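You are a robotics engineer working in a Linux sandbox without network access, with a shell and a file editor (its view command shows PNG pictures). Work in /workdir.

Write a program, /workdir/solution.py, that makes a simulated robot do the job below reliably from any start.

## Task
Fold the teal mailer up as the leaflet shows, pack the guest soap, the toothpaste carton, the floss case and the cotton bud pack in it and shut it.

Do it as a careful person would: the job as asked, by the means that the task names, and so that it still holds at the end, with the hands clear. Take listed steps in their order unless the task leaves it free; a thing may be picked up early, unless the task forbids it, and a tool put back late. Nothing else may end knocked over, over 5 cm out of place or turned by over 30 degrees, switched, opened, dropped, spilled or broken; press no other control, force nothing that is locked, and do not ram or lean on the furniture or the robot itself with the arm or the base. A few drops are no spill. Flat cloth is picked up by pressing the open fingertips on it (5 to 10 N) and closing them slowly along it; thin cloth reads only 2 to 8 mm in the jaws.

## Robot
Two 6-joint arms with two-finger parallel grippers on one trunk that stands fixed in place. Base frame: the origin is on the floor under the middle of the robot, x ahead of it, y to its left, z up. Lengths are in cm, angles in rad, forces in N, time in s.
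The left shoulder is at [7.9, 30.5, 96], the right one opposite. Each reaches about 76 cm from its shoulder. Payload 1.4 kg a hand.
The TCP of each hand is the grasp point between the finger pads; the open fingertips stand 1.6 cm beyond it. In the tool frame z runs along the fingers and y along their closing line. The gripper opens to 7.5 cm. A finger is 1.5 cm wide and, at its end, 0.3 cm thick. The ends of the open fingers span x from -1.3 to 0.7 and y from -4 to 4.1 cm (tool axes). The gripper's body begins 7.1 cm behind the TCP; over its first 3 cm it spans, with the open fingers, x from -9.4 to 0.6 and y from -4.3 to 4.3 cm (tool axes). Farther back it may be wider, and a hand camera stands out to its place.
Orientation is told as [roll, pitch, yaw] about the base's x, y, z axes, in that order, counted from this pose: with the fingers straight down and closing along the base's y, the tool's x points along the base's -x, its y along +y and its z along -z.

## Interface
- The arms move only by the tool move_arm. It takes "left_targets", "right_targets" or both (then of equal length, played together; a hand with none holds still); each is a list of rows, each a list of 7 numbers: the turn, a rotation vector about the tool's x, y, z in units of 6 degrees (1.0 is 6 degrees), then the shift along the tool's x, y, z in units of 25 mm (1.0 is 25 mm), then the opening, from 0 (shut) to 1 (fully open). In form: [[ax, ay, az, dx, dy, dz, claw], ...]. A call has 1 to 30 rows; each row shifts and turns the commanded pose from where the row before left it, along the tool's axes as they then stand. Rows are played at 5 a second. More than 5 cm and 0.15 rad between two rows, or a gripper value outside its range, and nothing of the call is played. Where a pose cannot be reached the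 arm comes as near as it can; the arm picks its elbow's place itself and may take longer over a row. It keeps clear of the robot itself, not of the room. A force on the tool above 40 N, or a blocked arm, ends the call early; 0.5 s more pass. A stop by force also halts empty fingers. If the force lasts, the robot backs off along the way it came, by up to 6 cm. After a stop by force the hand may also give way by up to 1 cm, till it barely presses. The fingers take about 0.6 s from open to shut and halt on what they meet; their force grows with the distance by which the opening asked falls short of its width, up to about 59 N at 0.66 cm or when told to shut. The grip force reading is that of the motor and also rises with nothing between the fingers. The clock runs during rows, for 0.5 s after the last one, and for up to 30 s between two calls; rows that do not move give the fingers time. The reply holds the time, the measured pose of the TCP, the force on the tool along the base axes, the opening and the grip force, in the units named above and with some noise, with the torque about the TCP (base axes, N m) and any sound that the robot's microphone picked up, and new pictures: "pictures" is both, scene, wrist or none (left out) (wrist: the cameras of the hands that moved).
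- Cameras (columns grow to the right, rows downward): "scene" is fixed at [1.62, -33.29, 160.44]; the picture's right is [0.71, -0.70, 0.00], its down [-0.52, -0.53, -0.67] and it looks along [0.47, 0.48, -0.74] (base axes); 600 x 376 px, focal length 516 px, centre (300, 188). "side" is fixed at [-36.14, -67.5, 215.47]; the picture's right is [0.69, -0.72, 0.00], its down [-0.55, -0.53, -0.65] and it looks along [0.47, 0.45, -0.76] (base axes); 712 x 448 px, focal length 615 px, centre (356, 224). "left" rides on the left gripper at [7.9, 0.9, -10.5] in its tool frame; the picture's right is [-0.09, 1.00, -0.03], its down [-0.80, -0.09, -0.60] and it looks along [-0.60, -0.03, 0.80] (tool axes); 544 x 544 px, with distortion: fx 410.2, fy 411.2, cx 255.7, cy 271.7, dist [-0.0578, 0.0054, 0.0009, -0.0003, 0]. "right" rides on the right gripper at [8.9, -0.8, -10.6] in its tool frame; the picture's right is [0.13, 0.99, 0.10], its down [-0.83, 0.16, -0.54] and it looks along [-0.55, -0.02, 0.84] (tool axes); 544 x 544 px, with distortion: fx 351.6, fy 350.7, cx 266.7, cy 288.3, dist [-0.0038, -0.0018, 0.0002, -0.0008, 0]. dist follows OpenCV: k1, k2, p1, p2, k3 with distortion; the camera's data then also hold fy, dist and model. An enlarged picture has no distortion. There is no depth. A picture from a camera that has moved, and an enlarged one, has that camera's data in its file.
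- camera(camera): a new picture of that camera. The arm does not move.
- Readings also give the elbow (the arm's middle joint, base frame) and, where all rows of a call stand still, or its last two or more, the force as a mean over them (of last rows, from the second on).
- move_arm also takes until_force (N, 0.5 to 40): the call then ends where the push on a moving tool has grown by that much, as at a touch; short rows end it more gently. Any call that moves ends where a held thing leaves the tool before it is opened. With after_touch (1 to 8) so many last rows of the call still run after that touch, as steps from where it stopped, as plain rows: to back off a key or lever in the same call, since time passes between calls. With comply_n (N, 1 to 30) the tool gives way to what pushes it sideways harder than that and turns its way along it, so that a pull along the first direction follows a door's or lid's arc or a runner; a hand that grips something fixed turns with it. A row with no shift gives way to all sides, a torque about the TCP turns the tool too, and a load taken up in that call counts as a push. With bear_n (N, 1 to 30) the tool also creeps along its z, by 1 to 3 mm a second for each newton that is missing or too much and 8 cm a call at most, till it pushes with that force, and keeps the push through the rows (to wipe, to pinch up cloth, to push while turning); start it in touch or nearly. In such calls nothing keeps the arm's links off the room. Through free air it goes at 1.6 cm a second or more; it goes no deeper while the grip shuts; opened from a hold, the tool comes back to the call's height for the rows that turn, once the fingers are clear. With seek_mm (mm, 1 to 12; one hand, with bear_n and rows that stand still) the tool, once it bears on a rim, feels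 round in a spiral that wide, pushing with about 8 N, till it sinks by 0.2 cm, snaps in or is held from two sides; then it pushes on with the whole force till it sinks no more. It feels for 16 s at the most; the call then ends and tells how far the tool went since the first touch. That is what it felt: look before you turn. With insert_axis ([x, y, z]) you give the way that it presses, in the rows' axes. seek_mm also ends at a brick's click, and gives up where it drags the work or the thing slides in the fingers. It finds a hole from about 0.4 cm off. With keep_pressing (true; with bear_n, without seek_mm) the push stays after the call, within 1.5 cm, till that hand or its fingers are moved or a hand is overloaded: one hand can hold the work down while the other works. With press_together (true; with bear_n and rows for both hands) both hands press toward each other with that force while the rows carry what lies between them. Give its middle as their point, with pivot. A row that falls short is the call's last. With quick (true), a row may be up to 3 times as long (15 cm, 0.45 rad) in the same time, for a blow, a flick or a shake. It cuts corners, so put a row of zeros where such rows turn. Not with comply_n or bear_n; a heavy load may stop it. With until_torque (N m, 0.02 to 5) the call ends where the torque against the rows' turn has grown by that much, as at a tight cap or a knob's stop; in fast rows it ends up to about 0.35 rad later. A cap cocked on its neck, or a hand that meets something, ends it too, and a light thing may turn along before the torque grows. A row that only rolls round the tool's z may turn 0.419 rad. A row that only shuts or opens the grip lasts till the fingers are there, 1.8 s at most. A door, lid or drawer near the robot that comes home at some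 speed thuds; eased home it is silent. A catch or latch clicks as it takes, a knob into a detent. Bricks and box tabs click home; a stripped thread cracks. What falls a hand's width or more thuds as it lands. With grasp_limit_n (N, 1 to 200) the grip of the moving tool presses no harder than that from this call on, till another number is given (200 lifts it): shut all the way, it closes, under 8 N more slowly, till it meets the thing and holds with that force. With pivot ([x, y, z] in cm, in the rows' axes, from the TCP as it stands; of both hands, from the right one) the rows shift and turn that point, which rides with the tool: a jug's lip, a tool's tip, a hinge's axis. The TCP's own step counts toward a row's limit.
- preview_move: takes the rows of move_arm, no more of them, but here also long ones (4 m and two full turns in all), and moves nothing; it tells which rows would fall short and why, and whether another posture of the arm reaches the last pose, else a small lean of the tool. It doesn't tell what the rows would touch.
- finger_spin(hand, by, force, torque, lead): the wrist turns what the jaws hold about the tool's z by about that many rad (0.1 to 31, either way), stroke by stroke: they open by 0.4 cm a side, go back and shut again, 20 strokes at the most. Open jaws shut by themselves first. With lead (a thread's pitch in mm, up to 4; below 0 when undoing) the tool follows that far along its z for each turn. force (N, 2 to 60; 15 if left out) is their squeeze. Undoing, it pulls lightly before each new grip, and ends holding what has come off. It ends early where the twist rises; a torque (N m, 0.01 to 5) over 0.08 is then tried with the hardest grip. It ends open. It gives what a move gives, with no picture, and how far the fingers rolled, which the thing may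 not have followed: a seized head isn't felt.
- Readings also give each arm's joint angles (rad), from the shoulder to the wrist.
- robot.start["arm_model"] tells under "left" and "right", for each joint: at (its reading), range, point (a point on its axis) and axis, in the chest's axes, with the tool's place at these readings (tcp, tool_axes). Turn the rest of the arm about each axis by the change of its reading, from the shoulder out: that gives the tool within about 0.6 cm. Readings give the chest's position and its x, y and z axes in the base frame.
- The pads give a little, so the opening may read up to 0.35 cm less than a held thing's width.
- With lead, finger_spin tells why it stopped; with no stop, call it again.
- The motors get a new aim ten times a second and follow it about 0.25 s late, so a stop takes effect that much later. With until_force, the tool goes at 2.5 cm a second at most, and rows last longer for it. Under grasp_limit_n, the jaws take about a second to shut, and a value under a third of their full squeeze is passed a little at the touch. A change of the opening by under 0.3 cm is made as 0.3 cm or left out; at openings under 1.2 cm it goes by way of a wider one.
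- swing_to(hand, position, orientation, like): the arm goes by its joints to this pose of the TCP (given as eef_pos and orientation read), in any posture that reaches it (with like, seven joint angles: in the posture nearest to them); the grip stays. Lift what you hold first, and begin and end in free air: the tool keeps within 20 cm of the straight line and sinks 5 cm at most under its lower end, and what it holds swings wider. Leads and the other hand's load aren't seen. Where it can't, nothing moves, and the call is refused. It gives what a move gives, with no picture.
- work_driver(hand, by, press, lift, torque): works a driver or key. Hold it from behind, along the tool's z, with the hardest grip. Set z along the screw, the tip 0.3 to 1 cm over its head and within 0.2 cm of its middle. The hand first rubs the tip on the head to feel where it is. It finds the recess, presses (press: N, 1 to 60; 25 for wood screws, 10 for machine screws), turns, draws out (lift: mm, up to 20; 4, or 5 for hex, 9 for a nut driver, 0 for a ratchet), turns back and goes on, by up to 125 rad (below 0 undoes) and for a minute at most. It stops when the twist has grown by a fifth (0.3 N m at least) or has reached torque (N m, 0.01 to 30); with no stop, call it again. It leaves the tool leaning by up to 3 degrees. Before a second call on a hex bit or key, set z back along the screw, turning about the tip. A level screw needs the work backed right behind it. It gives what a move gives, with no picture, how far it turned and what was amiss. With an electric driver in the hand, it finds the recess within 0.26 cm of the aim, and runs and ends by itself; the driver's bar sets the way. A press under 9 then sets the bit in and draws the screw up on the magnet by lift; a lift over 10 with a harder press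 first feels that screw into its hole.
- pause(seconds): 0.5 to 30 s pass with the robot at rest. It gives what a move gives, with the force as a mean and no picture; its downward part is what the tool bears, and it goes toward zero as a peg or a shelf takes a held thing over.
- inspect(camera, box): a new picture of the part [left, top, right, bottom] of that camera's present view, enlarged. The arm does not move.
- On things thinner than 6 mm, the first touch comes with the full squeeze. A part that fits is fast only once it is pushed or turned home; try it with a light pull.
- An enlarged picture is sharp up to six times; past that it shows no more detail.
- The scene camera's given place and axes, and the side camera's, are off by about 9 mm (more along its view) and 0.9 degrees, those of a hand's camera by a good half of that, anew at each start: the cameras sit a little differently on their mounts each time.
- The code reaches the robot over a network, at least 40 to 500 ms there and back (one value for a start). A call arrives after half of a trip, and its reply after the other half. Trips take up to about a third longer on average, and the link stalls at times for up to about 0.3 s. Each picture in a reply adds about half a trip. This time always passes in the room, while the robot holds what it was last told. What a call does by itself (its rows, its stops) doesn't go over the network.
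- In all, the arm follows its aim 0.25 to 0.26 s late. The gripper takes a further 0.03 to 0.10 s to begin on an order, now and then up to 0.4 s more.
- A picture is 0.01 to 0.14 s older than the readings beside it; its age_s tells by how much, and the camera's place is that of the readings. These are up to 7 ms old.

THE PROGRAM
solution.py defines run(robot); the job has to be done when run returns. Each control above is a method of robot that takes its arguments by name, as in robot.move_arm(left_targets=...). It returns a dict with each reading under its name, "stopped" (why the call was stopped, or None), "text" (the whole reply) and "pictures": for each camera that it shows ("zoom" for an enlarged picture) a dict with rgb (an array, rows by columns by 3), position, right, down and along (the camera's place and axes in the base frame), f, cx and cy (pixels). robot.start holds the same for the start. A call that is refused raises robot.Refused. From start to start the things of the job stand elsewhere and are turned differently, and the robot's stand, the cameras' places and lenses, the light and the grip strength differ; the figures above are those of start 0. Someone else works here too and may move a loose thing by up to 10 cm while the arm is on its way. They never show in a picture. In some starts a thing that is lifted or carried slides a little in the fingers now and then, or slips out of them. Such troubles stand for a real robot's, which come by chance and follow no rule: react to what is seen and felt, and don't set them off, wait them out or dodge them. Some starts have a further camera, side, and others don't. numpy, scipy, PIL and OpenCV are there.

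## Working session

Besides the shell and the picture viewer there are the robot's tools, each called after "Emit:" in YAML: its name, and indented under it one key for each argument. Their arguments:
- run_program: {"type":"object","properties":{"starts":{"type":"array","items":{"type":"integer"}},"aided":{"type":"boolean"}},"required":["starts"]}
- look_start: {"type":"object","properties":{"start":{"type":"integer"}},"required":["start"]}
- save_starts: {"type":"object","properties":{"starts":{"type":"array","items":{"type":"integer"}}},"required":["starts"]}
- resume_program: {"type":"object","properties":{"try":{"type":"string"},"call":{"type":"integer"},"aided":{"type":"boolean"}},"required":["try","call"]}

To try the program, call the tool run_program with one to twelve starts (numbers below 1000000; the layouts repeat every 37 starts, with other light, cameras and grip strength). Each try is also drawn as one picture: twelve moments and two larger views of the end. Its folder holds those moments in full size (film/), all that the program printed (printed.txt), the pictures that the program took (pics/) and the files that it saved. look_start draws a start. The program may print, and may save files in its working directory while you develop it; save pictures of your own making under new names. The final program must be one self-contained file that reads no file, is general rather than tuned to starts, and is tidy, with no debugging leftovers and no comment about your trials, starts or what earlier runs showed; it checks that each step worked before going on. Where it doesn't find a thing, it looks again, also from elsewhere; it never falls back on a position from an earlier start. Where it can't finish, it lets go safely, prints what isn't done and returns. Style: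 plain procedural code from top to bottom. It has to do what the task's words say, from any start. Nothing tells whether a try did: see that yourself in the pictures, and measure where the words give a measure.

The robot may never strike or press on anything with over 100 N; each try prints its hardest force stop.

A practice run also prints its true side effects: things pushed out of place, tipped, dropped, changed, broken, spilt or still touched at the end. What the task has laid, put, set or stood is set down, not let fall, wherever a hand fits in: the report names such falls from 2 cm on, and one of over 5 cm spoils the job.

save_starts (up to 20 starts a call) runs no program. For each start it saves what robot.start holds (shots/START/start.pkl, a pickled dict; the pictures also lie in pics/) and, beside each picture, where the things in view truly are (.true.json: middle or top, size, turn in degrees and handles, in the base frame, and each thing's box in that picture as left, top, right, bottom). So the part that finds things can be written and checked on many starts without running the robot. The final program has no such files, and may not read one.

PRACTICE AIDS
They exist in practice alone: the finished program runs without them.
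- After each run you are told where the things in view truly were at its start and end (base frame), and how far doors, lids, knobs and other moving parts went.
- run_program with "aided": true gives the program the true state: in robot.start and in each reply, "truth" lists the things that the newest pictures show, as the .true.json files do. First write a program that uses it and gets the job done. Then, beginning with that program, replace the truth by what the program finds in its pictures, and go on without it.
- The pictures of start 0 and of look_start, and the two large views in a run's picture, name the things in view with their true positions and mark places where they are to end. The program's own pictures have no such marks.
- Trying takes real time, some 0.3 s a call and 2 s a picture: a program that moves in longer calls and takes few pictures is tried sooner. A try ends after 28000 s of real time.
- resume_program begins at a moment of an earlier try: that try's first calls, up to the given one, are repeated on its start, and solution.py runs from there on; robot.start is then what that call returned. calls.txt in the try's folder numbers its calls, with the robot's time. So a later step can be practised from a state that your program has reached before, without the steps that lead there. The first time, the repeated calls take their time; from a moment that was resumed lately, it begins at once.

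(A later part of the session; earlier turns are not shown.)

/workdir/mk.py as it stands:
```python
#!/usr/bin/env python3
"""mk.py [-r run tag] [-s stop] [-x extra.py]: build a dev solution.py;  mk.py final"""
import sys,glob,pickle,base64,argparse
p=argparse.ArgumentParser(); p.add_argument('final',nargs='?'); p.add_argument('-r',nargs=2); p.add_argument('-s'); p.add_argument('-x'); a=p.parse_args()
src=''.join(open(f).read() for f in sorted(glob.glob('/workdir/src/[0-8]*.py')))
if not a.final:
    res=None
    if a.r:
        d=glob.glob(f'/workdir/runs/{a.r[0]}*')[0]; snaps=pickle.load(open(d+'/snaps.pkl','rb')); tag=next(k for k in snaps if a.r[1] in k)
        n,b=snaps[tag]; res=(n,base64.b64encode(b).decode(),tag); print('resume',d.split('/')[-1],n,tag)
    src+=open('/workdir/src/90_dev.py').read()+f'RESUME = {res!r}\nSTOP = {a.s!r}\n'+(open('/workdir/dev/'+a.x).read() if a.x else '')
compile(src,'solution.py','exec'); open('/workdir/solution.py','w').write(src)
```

```bash
cd /workdir && ./mk.py -s 'fold the right back ear' && echo built
```

```text
built
```

Emit:
run_program:
  starts: [32,69]
  aided: true

```text
start 32: the program ran to its end; ended at 871 s after 368 calls; force stops 0; side effects: none; picture: runs/110_start32/film.png
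truly, at the start (base frame, cm): teal mailer middle [32.3, 4.1, 73.6], turned -92.0 degrees; guest soap middle [41.8, -19.9, 74.4], turned 44.0 degrees; teal mailer inside top [32.7, 4.1, 73.7], turned -92.0 degrees; toothpaste carton middle [38.0, 49.5, 74.4], turned 151.0 degrees; floss case middle [56.1, 32.3, 74.3], turned -57.0 degrees; cotton bud pack middle [46.2, -27.8, 74.3], turned 160.0 degrees; teal mailer right front ear middle [23.2, -8.2, 73.6], turned to -0.0 degrees (shut 90.0, open 0.0); teal mailer right outer wall middle [32.0, -9.3, 73.6], turned to -0.0 degrees (shut 90.0, open 0.0); teal mailer right wall top middle [31.9, -12.6, 73.6], turned to 0.0 degrees (shut 90.0, open 0.0); teal mailer left front ear middle [23.9, 17.0, 73.6], turned to -0.0 degrees (shut 90.0, open 0.0); teal mailer left outer wall middle [32.7, 17.5, 73.6], turned to -0.0 degrees (shut 90.0, open 0.0); teal mailer right inner wall middle [31.8, -16.0, 73.6], turned to 0.0 degrees (shut 90.0, open 0.0); teal mailer left wall top middle [32.8, 20.9, 73.6], turned to 0.0 degrees (shut 90.0, open 0.0); teal mailer front wall middle [23.4, 4.4, 73.6], turned to 0.0 degrees (shut 90.0, open 0.0); teal mailer left inner wall middle [32.9, 24.2, 73.6], turned to 0.0 degrees (shut 90.0, open 0.0); teal mailer right back ear middle [40.8, -8.7, 73.6], turned to 0.0 degrees (shut 90.0, open 0.0)
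truly, at the end (base frame, cm): teal mailer middle [40.1, -0.4, 73.6], turned -91.0 degrees; guest soap middle [40.8, -40.9, 74.4], turned 0.0 degrees; teal mailer inside top [40.5, -0.4, 73.7], turned -91.0 degrees; toothpaste carton middle [38.0, 49.5, 74.4], turned 151.0 degrees; floss case middle [35.2, 40.0, 74.3], turned -92.0 degrees; cotton bud pack middle [54.7, -41.0, 74.3], turned 179.0 degrees; teal mailer tuck flap middle [49.6, -0.6, 91.9], turned to 71.3 degrees (shut 90.0, open 0.0); teal mailer lid middle [49.0, -0.6, 84.8], turned to -21.4 degrees (shut 90.0, open 0.0); teal mailer left lid wing middle [49.3, 10.9, 84.9], turned to 0.1 degrees (shut 90.0, open 0.0); teal mailer front wall middle [34.0, -0.3, 76.6], turned to 87.2 degrees (shut 90.0, open 0.0); teal mailer left front ear middle [33.7, 12.3, 76.5], turned to -13.4 degrees (shut 90.0, open 0.0); teal mailer back wall middle [46.2, -0.5, 76.6], turned to 85.2 degrees (shut 90.0, open 0.0); teal mailer right lid wing middle [48.8, -12.1, 84.9], turned to 0.1 degrees (shut 90.0, open 0.0); teal mailer left back ear middle [47.6, 11.8, 76.4], turned to -26.9 degrees (shut 90.0, open 0.0); teal mailer left outer wall middle [40.3, 13.0, 73.6], turned to 0.0 degrees (shut 90.0, open 0.0); teal mailer left wall top middle [40.4, 16.4, 73.6], turned to -0.0 degrees (shut 90.0, open 0.0)
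truly, parts that move: teal mailer right front ear turns from 90 (shut) to 0 (open) degrees: -0 at the start, -27.9 to -0 on the way, -13.4 at the end; teal mailer right outer wall turns from 90 (shut) to 0 (open) degrees: -0 at the start, -0 to 0.2 on the way, 0.2 at the end; teal mailer right wall top turns from 90 (shut) to 0 (open) degrees: 0 at the start, 0 to 0 on the way, -0 at the end; teal mailer left front ear turns from 90 (shut) to 0 (open) degrees: -0 at the start, -27.9 to -0 on the way, -13.4 at the end; teal mailer left outer wall turns from 90 (shut) to 0 (open) degrees: -0 at the start, -0 to -0 on the way, 0 at the end; teal mailer right inner wall turns from 90 (shut) to 0 (open) degrees: 0 at the start, 0 to 0 on the way, 0 at the end; teal mailer left wall top turns from 90 (shut) to 0 (open) degrees: 0 at the start, 0 to 0 on the way, -0 at the end; teal mailer front wall turns from 90 (shut) to 0 (open) degrees: 0 at the start, 0 to 146.8 on the way, 87.2 at the end
edge [20.   -0.08]
calls 368 pics 103 real 740 retries []

start 69: the program ran to its end; ended at 767 s after 359 calls; force stops 0; side effects: none; picture: runs/110_start69/film.png
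truly, at the start (base frame, cm): teal mailer middle [32.3, 4.1, 73.6], turned -92.0 degrees; guest soap middle [41.8, -19.9, 74.4], turned 44.0 degrees; teal mailer inside top [32.7, 4.1, 73.7], turned -92.0 degrees; toothpaste carton middle [38.0, 49.5, 74.4], turned 151.0 degrees; floss case middle [56.1, 32.3, 74.3], turned -57.0 degrees; cotton bud pack middle [46.2, -27.8, 74.3], turned 160.0 degrees; teal mailer left inner wall middle [32.9, 24.2, 73.6], turned to 0.0 degrees (shut 90.0, open 0.0); teal mailer left wall top middle [32.8, 20.9, 73.6], turned to 0.0 degrees (shut 90.0, open 0.0); teal mailer left outer wall middle [32.7, 17.5, 73.6], turned to -0.0 degrees (shut 90.0, open 0.0); teal mailer right front ear middle [23.2, -8.2, 73.6], turned to -0.0 degrees (shut 90.0, open 0.0); teal mailer front wall middle [23.4, 4.4, 73.6], turned to 0.0 degrees (shut 90.0, open 0.0); teal mailer right outer wall middle [32.0, -9.3, 73.6], turned to -0.0 degrees (shut 90.0, open 0.0); teal mailer left front ear middle [23.9, 17.0, 73.6], turned to -0.0 degrees (shut 90.0, open 0.0); teal mailer right wall top middle [31.9, -12.6, 73.6], turned to 0.0 degrees (shut 90.0, open 0.0); teal mailer left back ear middle [41.5, 16.5, 73.6], turned to 0.0 degrees (shut 90.0, open 0.0); teal mailer right inner wall middle [31.8, -16.0, 73.6], turned to 0.0 degrees (shut 90.0, open 0.0)
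truly, at the end (base frame, cm): teal mailer middle [39.7, -0.4, 73.6], turned -91.0 degrees; guest soap middle [40.6, -41.0, 74.4], turned 0.0 degrees; teal mailer inside top [40.1, -0.4, 73.7], turned -91.0 degrees; toothpaste carton middle [38.0, 49.5, 74.4], turned 151.0 degrees; floss case middle [49.7, 40.1, 74.3], turned -90.0 degrees; cotton bud pack middle [54.6, -41.1, 74.3], turned 179.0 degrees; teal mailer tuck flap middle [50.0, -0.6, 91.6], turned to 73.1 degrees (shut 90.0, open 0.0); teal mailer left lid wing middle [49.3, 10.9, 84.7], turned to 0.1 degrees (shut 90.0, open 0.0); teal mailer lid middle [49.0, -0.6, 84.6], turned to -24.7 degrees (shut 90.0, open 0.0); teal mailer front wall middle [33.9, -0.3, 76.6], turned to 91.7 degrees (shut 90.0, open 0.0); teal mailer left front ear middle [32.8, 12.0, 76.5], turned to -30.9 degrees (shut 90.0, open 0.0); teal mailer back wall middle [45.9, -0.5, 76.6], turned to 84.9 degrees (shut 90.0, open 0.0); teal mailer right lid wing middle [48.8, -12.0, 84.7], turned to 0.1 degrees (shut 90.0, open 0.0); teal mailer left back ear middle [47.5, 11.7, 76.4], turned to -31.2 degrees (shut 90.0, open 0.0); teal mailer left outer wall middle [40.0, 13.0, 73.6], turned to 0.0 degrees (shut 90.0, open 0.0); teal mailer left wall top middle [40.1, 16.4, 73.6], turned to -0.0 degrees (shut 90.0, open 0.0)
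truly, parts that move: teal mailer left inner wall turns from 90 (shut) to 0 (open) degrees: 0 at the start, 0 to 0 on the way, 0 at the end; teal mailer left wall top turns from 90 (shut) to 0 (open) degrees: 0 at the start, 0 to 0 on the way, -0 at the end; teal mailer left outer wall turns from 90 (shut) to 0 (open) degrees: -0 at the start, -0 to -0 on the way, 0 at the end; teal mailer right front ear turns from 90 (shut) to 0 (open) degrees: -0 at the start, -56 to -0 on the way, -30.8 at the end; teal mailer front wall turns from 90 (shut) to 0 (open) degrees: 0 at the start, 0 to 154.1 on the way, 91.7 at the end; teal mailer right outer wall turns from 90 (shut) to 0 (open) degrees: -0 at the start, -0 to 0.2 on the way, 0.2 at the end; teal mailer left front ear turns from 90 (shut) to 0 (open) degrees: -0 at the start, -56 to -0 on the way, -30.9 at the end; teal mailer right wall top turns from 90 (shut) to 0 (open) degrees: 0 at the start, 0 to 0 on the way, -0 at the end
edge [20.   -0.08]
calls 359 pics 95 real 665 retries []
```

```bash
cd /workdir && python - <<'E'
import cv2,numpy as np
d='runs/109_start32/pics/'
ims=[cv2.resize(cv2.imread(d+n+'.png'),(480,480)) for n in ('314_zoom','315_zoom','350_zoom','351_zoom','352_right','396_zoom')]
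cv2.imwrite('m.png',np.vstack([np.hstack(ims[:3]),np.hstack(ims[3:])]))
E
grep -A14 "raise the lid#1" runs/110_start32/log.txt | cut -c1-200; grep -A14 "raise the lid#1" runs/110_start69/log.txt | cut -c1-200; sed -n 255,310p runs/109_start32/calls.txt | tr '\n' ';'
```

```text
== raise the lid#1: call 239 t=562.2
   look[246-247] scsi q0.62 at 39.6,7.9,180 moved 0.1,-0.1,-0 err 0.0,0.1,1 front=6/7
   look[256-258] siscri q0.58 at 39.5,7.7,180 moved 0.0,0.2,0 err -0.0,-0.2,1 front=6/7 back=10/10 lid=1/0
== raise the lid#2: call 258 t=600.0
   look[265-268] risisc q0.53 at 39.6,7.7,180 moved -0.1,-0.0,-0 err 0.1,-0.2,1 front=5/7 back=45/46 lid=3
== fold the back wall#1: call 268 t=623.8
   pressed to 153 r 5.8
   look[298-301] riscsi q0.59 at 39.7,7.8,180 moved -0.1,-0.1,-0 err 0.2,-0.1,1 front=5/7 back=88/88 lid=-22/-22 RbackE=-27/-27 LbackE=-27
== fold the front wall#1: call 301 t=700.4
   look[308-309] sisc q0.60 at 39.6,8.0,180 moved 0.2,-0.1,0 err -0.0,0.1,1 front=5/7
   pressed to 150 r 4.5
   look[332-335] lesisc q0.61 at 39.6,8.0,180 moved -0.0,-0.0,0 err 0.0,0.1,1 front=88/88 RfrontE=-14/-13 LfrontE=-12
== turn the mailer#1: call 335 t=782.2
   look[341-342] sisc q0.61 at 39.6,8.0,180 moved 0.0,-0.1,0 err -0.0,0.1,1 
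   look[350-353] lesisc q0.62 at 40.4,1.6,-109 moved 0.1,-0.3,-1 err -0.0,-0.0,1 
== raise the lid#1: call 227 t=484.1
   look[234-235] sisc q0.64 at 40.9,6.9,-177 moved 0.2,-0.2,-0 err 0.1,-0.0,0 front=7/7
   look[244-245] siri q0.60 at 40.8,6.6,-177 moved 0.2,0.2,0 err -0.1,-0.3,0 front=6/7 back=10/10 lid=1/0
== raise the lid#2: call 245 t=517.8
   look[252-254] risi q0.51 at 41.2,6.6,-177 moved -0.4,0.0,-0 err 0.3,-0.3,0 front=5/7 back=44/44 lid=2
== fold the back wall#1: call 254 t=539.3
   pressed to 153 r 5.7
   look[284-286] risi q0.58 at 41.2,6.7,-177 moved -0.0,-0.1,-0 err 0.4,-0.2,0 front=5/7 back=90/89 lid=-26/-25 RbackE=-31/-31 LbackE=-31
== fold the front wall#1: call 286 t=608.1
   look[293-294] sisc q0.58 at 40.9,7.0,-177 moved 0.4,-0.2,-0 err -0.0,0.1,0 front=6/7
   pressed to 154 r 4.3
   look[323-326] sclesi q0.59 at 41.0,6.9,-177 moved -0.2,0.1,-0 err 0.0,-0.0,0 front=92/92 RfrontE=-30/-31 LfrontE=-30
== turn the mailer#1: call 326 t=687.8
   look[332-333] sisc q0.60 at 40.9,7.0,-177 moved 0.2,-0.1,0 err -0.0,0.1,0 
   look[341-344] lesisc q0.62 at 40.1,1.6,-108 moved 0.1,-0.9,-1 err 0.1,-0.1,1 
255 603.7 s move_arm;256 604.8 s move_arm;257 606.2 s move_arm;258 608.1 s move_arm;259 608.5 s inspect;260 609.0 s inspect;261 609.5 s camera;262 613.6 s move_arm;263 614.8 s move_arm;264 616.4 s move_arm;265 622.1 s move_arm;266 625.3 s move_arm;267 627.0 s move_arm;268 631.9 s move_arm;269 632.3 s camera;270 632.8 s inspect;271 633.3 s inspect;272 642.0 s move_arm;273 643.2 s move_arm;274 645.0 s move_arm;275 651.1 s move_arm;276 652.9 s move_arm;277 654.2 s move_arm;278 655.6 s move_arm;279 657.2 s move_arm;280 658.6 s move_arm;281 660.0 s move_arm;282 662.8 s pause;283 664.1 s move_arm;284 666.9 s pause;285 668.2 s move_arm;286 671.1 s pause;287 672.3 s move_arm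;288 675.3 s pause;289 676.8 s move_arm;290 679.7 s pause;291 681.0 s move_arm;292 683.8 s pause;293 685.0 s move_arm;294 687.8 s pause;295 689.1 s move_arm;296 692.0 s pause;297 693.2 s move_arm;298 696.0 s pause;299 697.2 s move_arm;300 700.0 s pause;301 702.7 s move_arm;302 704.4 s move_arm;303 710.8 s move_arm;304 711.2 s inspect;305 711.7 s inspect;306 712.2 s camera;307 715.1 s move_arm;308 716.9 s move_arm;309 722.1 s move_arm;310 723.2 s move_arm;
```

View /workdir/m.png

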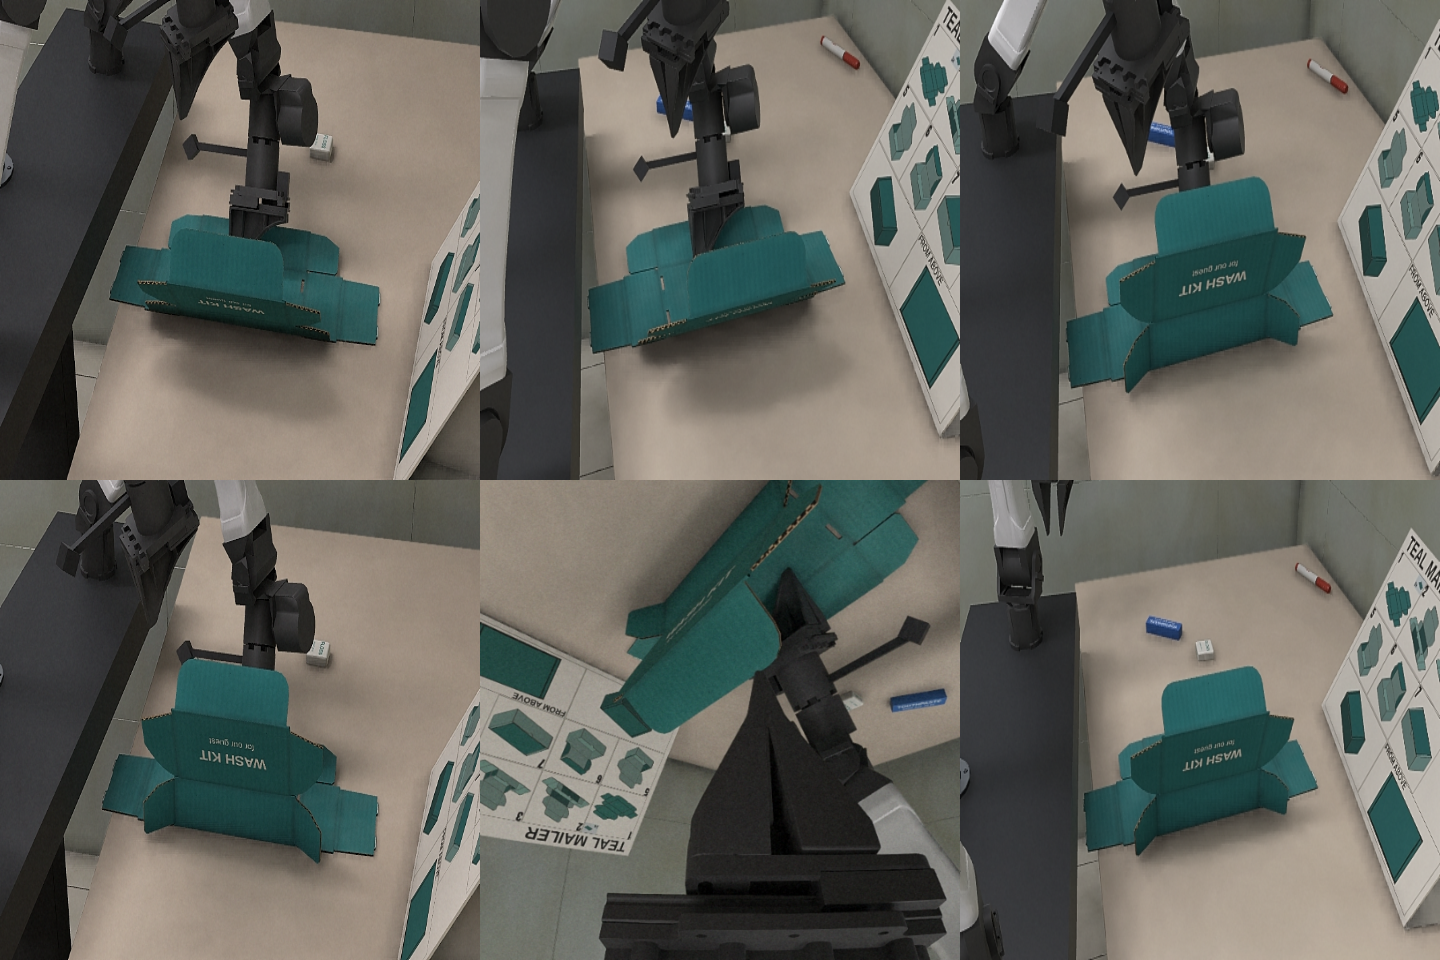

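```bash
cd /workdir && cat > solution.py <<'E'
def run(robot):
    for c in ("scene", "side", "right", "left"):
        r = robot.camera(camera=c)
        print(c, [(x['name'][12:], x.get('now')) for x in r.get('truth') or [] if 'now' in x], [(x['centre'], x['yaw']) for x in r.get('truth') or [] if x['name']=='teal mailer'])
E
```

```text
(no output)
```

Emit:
resume_program:
  try: "109_start32"
  call: 306
  aided: true

```text
start 32: the program ran to its end; ended at 714 s after 4 calls; force stops 0; side effects: kit box is still touched; picture: runs/111_start32/film.png
truly, at the start (base frame, cm): teal mailer middle [32.3, 4.1, 73.6], turned -92.0 degrees; guest soap middle [41.8, -19.9, 74.4], turned 44.0 degrees; teal mailer inside top [32.7, 4.1, 73.7], turned -92.0 degrees; toothpaste carton middle [38.0, 49.5, 74.4], turned 151.0 degrees; floss case middle [56.1, 32.3, 74.3], turned -57.0 degrees; cotton bud pack middle [46.2, -27.8, 74.3], turned 160.0 degrees; teal mailer right front ear middle [23.2, -8.2, 73.6], turned to -0.0 degrees (shut 90.0, open 0.0); teal mailer right outer wall middle [32.0, -9.3, 73.6], turned to -0.0 degrees (shut 90.0, open 0.0); teal mailer right wall top middle [31.9, -12.6, 73.6], turned to 0.0 degrees (shut 90.0, open 0.0); teal mailer left front ear middle [23.9, 17.0, 73.6], turned to -0.0 degrees (shut 90.0, open 0.0); teal mailer left outer wall middle [32.7, 17.5, 73.6], turned to -0.0 degrees (shut 90.0, open 0.0); teal mailer right inner wall middle [31.8, -16.0, 73.6], turned to 0.0 degrees (shut 90.0, open 0.0); teal mailer left wall top middle [32.8, 20.9, 73.6], turned to 0.0 degrees (shut 90.0, open 0.0); teal mailer front wall middle [23.4, 4.4, 73.6], turned to 0.0 degrees (shut 90.0, open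 0.0); teal mailer left inner wall middle [32.9, 24.2, 73.6], turned to 0.0 degrees (shut 90.0, open 0.0); teal mailer right back ear middle [40.8, -8.7, 73.6], turned to 0.0 degrees (shut 90.0, open 0.0)
truly, at the end (base frame, cm): teal mailer middle [39.9, 5.7, 73.6], turned -176.0 degrees; guest soap middle [40.7, -40.9, 74.4], turned 0.0 degrees; teal mailer inside top [39.9, 5.3, 73.7], turned -176.0 degrees; toothpaste carton middle [38.0, 49.5, 74.4], turned 151.0 degrees; floss case middle [47.4, 39.9, 74.3], turned -91.0 degrees; cotton bud pack middle [54.9, -41.0, 74.3], turned 179.0 degrees; teal mailer front wall middle [39.3, 14.5, 74.5], turned to 16.8 degrees (shut 90.0, open 0.0); teal mailer back wall middle [40.2, -0.2, 76.6], turned to 90.7 degrees (shut 90.0, open 0.0); teal mailer right front ear middle [26.7, 13.6, 74.4], turned to -0.0 degrees (shut 90.0, open 0.0); teal mailer right outer wall middle [26.5, 4.8, 73.6], turned to 0.0 degrees (shut 90.0, open 0.0); teal mailer right back ear middle [28.2, -2.4, 76.5], turned to -33.6 degrees (shut 90.0, open 0.0); teal mailer right wall top middle [23.1, 4.6, 73.6], turned to -0.0 degrees (shut 90.0, open 0.0); teal mailer lid middle [40.4, -2.1, 85.1], turned to -21.3 degrees (shut 90.0, open 0.0); teal mailer tuck flap middle [40.3, -2.1, 92.2], turned to 70.2 degrees (shut 90.0, open 0.0); teal mailer left front ear middle [51.9, 15.2, 74.4], turned to 0.0 degrees (shut 90.0, open 0.0); teal mailer left outer wall middle [53.2, 6.5, 73.6], turned to 0.0 degrees (shut 90.0, open 0.0)
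truly, parts that move: teal mailer right front ear turns from 90 (shut) to 0 (open) degrees: -0 at the start, -0 to -0 on the way, -0 at the end; teal mailer right outer wall turns from 90 (shut) to 0 (open) degrees: -0 at the start, -0 to -0 on the way, 0 at the end; teal mailer right wall top turns from 90 (shut) to 0 (open) degrees: 0 at the start, 0 to 0 on the way, -0 at the end; teal mailer left front ear turns from 90 (shut) to 0 (open) degrees: -0 at the start, -0 to -0 on the way, 0 at the end; teal mailer left outer wall turns from 90 (shut) to 0 (open) degrees: -0 at the start, -0 to -0 on the way, 0 at the end; teal mailer right inner wall turns from 90 (shut) to 0 (open) degrees: 0 at the start, 0 to 0 on the way, -0 at the end; teal mailer left wall top turns from 90 (shut) to 0 (open) degrees: 0 at the start, 0 to 0 on the way, -0 at the end; teal mailer front wall turns from 90 (shut) to 0 (open) degrees: 0 at the start, 0 to 37 on the way, 16.8 at the end
scene [('front wall', 16.8), ('back wall', 90.7), ('right front ear', -0.0), ('right outer wall', 0.0), ('right back ear', -33.6), ('right wall top', -0.0), ('lid', -21.3), ('tuck flap', 70.2), ('left front ear', 0.0), ('left outer wall', 0.0)] [([39.9, 5.7, 73.6], -176.0)]
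side [('front wall', 16.8), ('back wall', 90.7), ('right front ear', -0.0), ('right outer wall', 0.0), ('right back ear', -33.6), ('right wall top', -0.0), ('lid', -21.3), ('tuck flap', 70.2), ('left front ear', 0.0), ('left outer wall', 0.0)] [([39.9, 5.7, 73.6], -176.0)]
right [('front wall', 16.8), ('back wall', 90.7), ('right front ear', -0.0), ('right outer wall', 0.0), ('right back ear', -33.6), ('right wall top', -0.0), ('lid', -21.3), ('tuck flap', 70.2), ('left front ear', 0.0), ('left outer wall', 0.0)] [([39.9, 5.7, 73.6], -176.0)]
left [('front wall', 16.8), ('back wall', 90.7), ('right front ear', -0.0), ('right outer wall', 0.0), ('right back ear', -33.6), ('right wall top', -0.0), ('lid', -21.3), ('tuck flap', 70.2), ('left front ear', 0.0), ('left outer wall', 0.0)] [([39.9, 5.7, 73.6], -176.0)]
```

```bash
cd /workdir && cat dev/dry.py | head -40; cat dev/ed.py; cat src/50_model.py | head -90
```

```text
"""dry.py RUN xs [steps]: kinematic dry run of the facing steps with the mailer at other distances; elbow angle / gap of the gripper body to the panels"""
exec(open('/workdir/dev/off.py').read())
from multiprocessing import Pool
Z=SimpleNamespace(q=[])
def fake():
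    r=dict(stopped=None,time_s=0)
    for h,a in S.arm.items():
        r|={h+'_eef_pos':a.aim[:3,3],h+'_orientation':Rotation.from_matrix(a.aim[:3,:3]@TOOL_DOWN).as_euler('xyz'),h+'_joint angles':np.insert(a.aim_joints,2,0),h+'_gripper_width':7.5*a.grip}
    S.reply,S.balls=r,{}; return r
def call(name,**k): return fake()
_aim=aim_at
def aim_at(hand,q): Z.q.append((hand,q)); return _aim(hand,q)
def look(expected=None,**k): S.angles|=expected or {}
def peek(*a): pass
def sight_thing(*a): return True
def still_held(): return True
def pack1(name):
    hand=nearest_hands(name)[0]; unpin(); park(other(hand)); g=grip_on(name,20); face_grip(hand,name,g); reach(hand,S.things[name]@g,0.5)
    S.held=SimpleNamespace(hand=hand,name=name,grip=g,width=3); Z.q=[]; put_in(hand,name)
STEPS={f'fold the {h} {w} ear':(fold_ear,h,w) for h in HANDS for w in('back','front')}|{f'lift the {h} side':(lift_side,h) for h in HANDS}|{f'lock the {h} side':(roll_side,h) for h in HANDS}|{f'pack the {n}':(pack1,n) for n in SLOTS}|{f'fold the {h} wing':(fold_wing,h) for h in HANDS}|{'crease the lid':(crease_lid,'right'),'tuck the flap in':(tuck_flap,'right'),'shut the lid':(press_lid,'right')}
def one(job):
    tag,x=job; load(sys.argv[1],tag+'#1'); S.work_x=x; S.box=work_pose(); S.pin=None; S.adrift=set()
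    for h in HANDS: _aim(h,park_joints(h))
    fake(); Z.q=[]
    try: STEPS[tag][0](*STEPS[tag][1:])
    except Failed as e: return 'X '+'>'.join(f.name for f in traceback.extract_tb(e.__traceback__)[2:4])[:15]
    P=panel_poses(S.box,S.angles); P={k:P[k] for k in('lid','flap','back','front')}
    return f'{min(q[2] for h,q in Z.q):.2f}/{min(min(panel_gaps(arm_balls(h,q,0)[2*len(FINGER_BALLS):-6],P).values()) for h,q in Z.q[::2]):.1f}'
xs=[float(x) for x in sys.argv[2].split(',')]; tags=[t for t in STEPS if len(sys.argv)<4 or any(k in t for k in sys.argv[3:])]
with Pool(6) as p: R=p.map(one,[(t,x) for t in tags for x in xs])
for i,t in enumerate(tags): print(t[:26].ljust(26),*[r.ljust(17) for r in R[i*len(xs):(i+1)*len(xs)]])
import glob
def sub(a,b,n=1):
    fs=[f for f in sorted(glob.glob('/workdir/src/*.py')) if a in open(f).read()]; assert len(fs)==1,(fs,a)
    s=open(fs[0]).read(); assert n==0 or s.count(a)==n,(s.count(a),a); open(fs[0],'w').write(s.replace(a,b))
def redef(name,text):
    import re
    for f in sorted(glob.glob('/workdir/src/[0-8]*.py')):
        s=open(f).read(); m=re.search(r'^def '+name+r'\(.*?(?=\n\n\n|\Z)',s,re.S|re.M)
        if m: open(f,'w').write(s[:m.start()]+text.strip('\n')+s[m.end():] if text.strip() else s[:m.start()]+s[m.end()+3:]); return
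    raise KeyError(name)
# ---------------------------------------------------------------- the mailer
# Its frame lies in the middle of the floor panel: x to its right, y to its back, z up.

HALF = 0.15  # half the board's thickness


def mirrored(points):
    return points + [(-x, y) for x, y in points[::-1]]


def cut_panels():
    """For each panel: its parent, a point of its crease, the way it extends from there, and its outline when flat."""
    panels = {
        "floor": (None, (0, 0), (0, 1), mirrored([(10.33, -5.9), (10.33, 5.9)])),
        "front": ("floor", (0, -5.9), (0, -1), mirrored([(0.55, -11.05), (0.95, -11.45), (1.1, -12.0), (10.12, -12.0), (10.12, -5.9)])),
        "back": ("floor", (0, 5.9), (0, 1), mirrored([(10.12, 5.9), (10.12, 12.0)])),
        "lid": ("back", (0, 12.0), (0, 1), mirrored([(9.34, 12.0), (9.34, 23.53)])),
        "flap": ("lid", (0, 23.45), (0, 1), mirrored([(8.82, 23.45), (8.82, 26.8), (8.65, 27.64), (8.18, 28.36), (7.46, 28.83), (6.62, 29.0)]))}
    ear = [(9.98, 6.23), (15.17, 6.23), (15.59, 6.64), (15.59, 10.24), (13.1, 11.62), (9.98, 11.85)]
    wing = [(9.2, 12.28), (9.95, 12.38), (11.0, 12.86), (12.0, 13.68), (12.85, 14.65), (13.7, 15.85), (14.49, 17.17), (14.49, 21.0), (9.2, 22.9)]
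    for side, s in (("right ", 1), ("left ", -1)):
        for name, parent, crease, outline in (
                ("front ear", "front", 9.98, [(x, -y) for x, y in ear]), ("back ear", "back", 9.98, ear),
                ("outer", "floor", 10.33, [(10.33, -6.04), (16.58, -6.04), (16.58, 6.04), (10.33, 6.04)]),
                ("rim", side + "outer", 16.42, [(16.42, -5.66), (17.1, -5.64), (17.1, 5.64), (16.42, 5.66)]),
                ("inner", side + "rim", 17.1, [(17.1, -5.64), (23.16, -5.34), (23.16, 5.34), (17.1, 5.64)]),
                ("wing", "lid", 9.2, wing)):
            panels[side + name] = (parent, (s * crease, 0), (s, 0), [(s * x, y) for x, y in outline])
    return {name: SimpleNamespace(parent=parent, crease=np.array([*crease, 0.0]), way=np.array([*way, 0.0]), outline=np.array(outline, float))
            for name, (parent, crease, way, outline) in panels.items()}


PANELS = cut_panels()


def panel_poses(box, angles):
    """For each panel, the pose that takes its flat coordinates to the base frame."""
    poses = {}
    for name, panel in PANELS.items():
        R = turn(cross(panel.way, UP), angles.get(name, 0.0))
        poses[name] = poses[panel.parent] @ pose(R, panel.crease - R @ panel.crease) if panel.parent else box
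    return poses


def border(outline, gap=0.5):
    """Points along an outline, with the outward direction at each."""
    sign = np.sign(np.sum(outline[:, 0] * np.roll(outline[:, 1], -1) - outline[:, 1] * np.roll(outline[:, 0], -1)))
    points, normals = [], []
    for a, b in zip(outline, np.roll(outline, -1, 0)):
        count = max(1, int(np.linalg.norm(b - a) / gap))
        points += [(*(a + (i + 0.5) / count * (b - a)), 0.0) for i in range(count)]
        normals += [sign * unit([b[1] - a[1], a[0] - b[0], 0])] * count
    return np.array(points), np.array(normals)


def within(outline, point):
    return cv2.pointPolygonTest(outline.astype(np.float32), (float(point[0]), float(point[1])), False) >= 0


def is_tab(point):
    return abs(point[0]) > 23 and abs(abs(point[1]) - 3.1) < 1.4


def blank_border():
    points, normals = map(np.concatenate, zip(*[border(panel.outline) for panel in PANELS.values()]))
    free = np.array([not any(within(panel.outline, p) for panel in PANELS.values()) for p in points + 0.6 * normals])
    tab = np.array([is_tab(p) for p in points])
    return points[free & ~tab] + HALF * UP, normals[free & ~tab]


BLANK, BLANK_OUT = blank_border()
```

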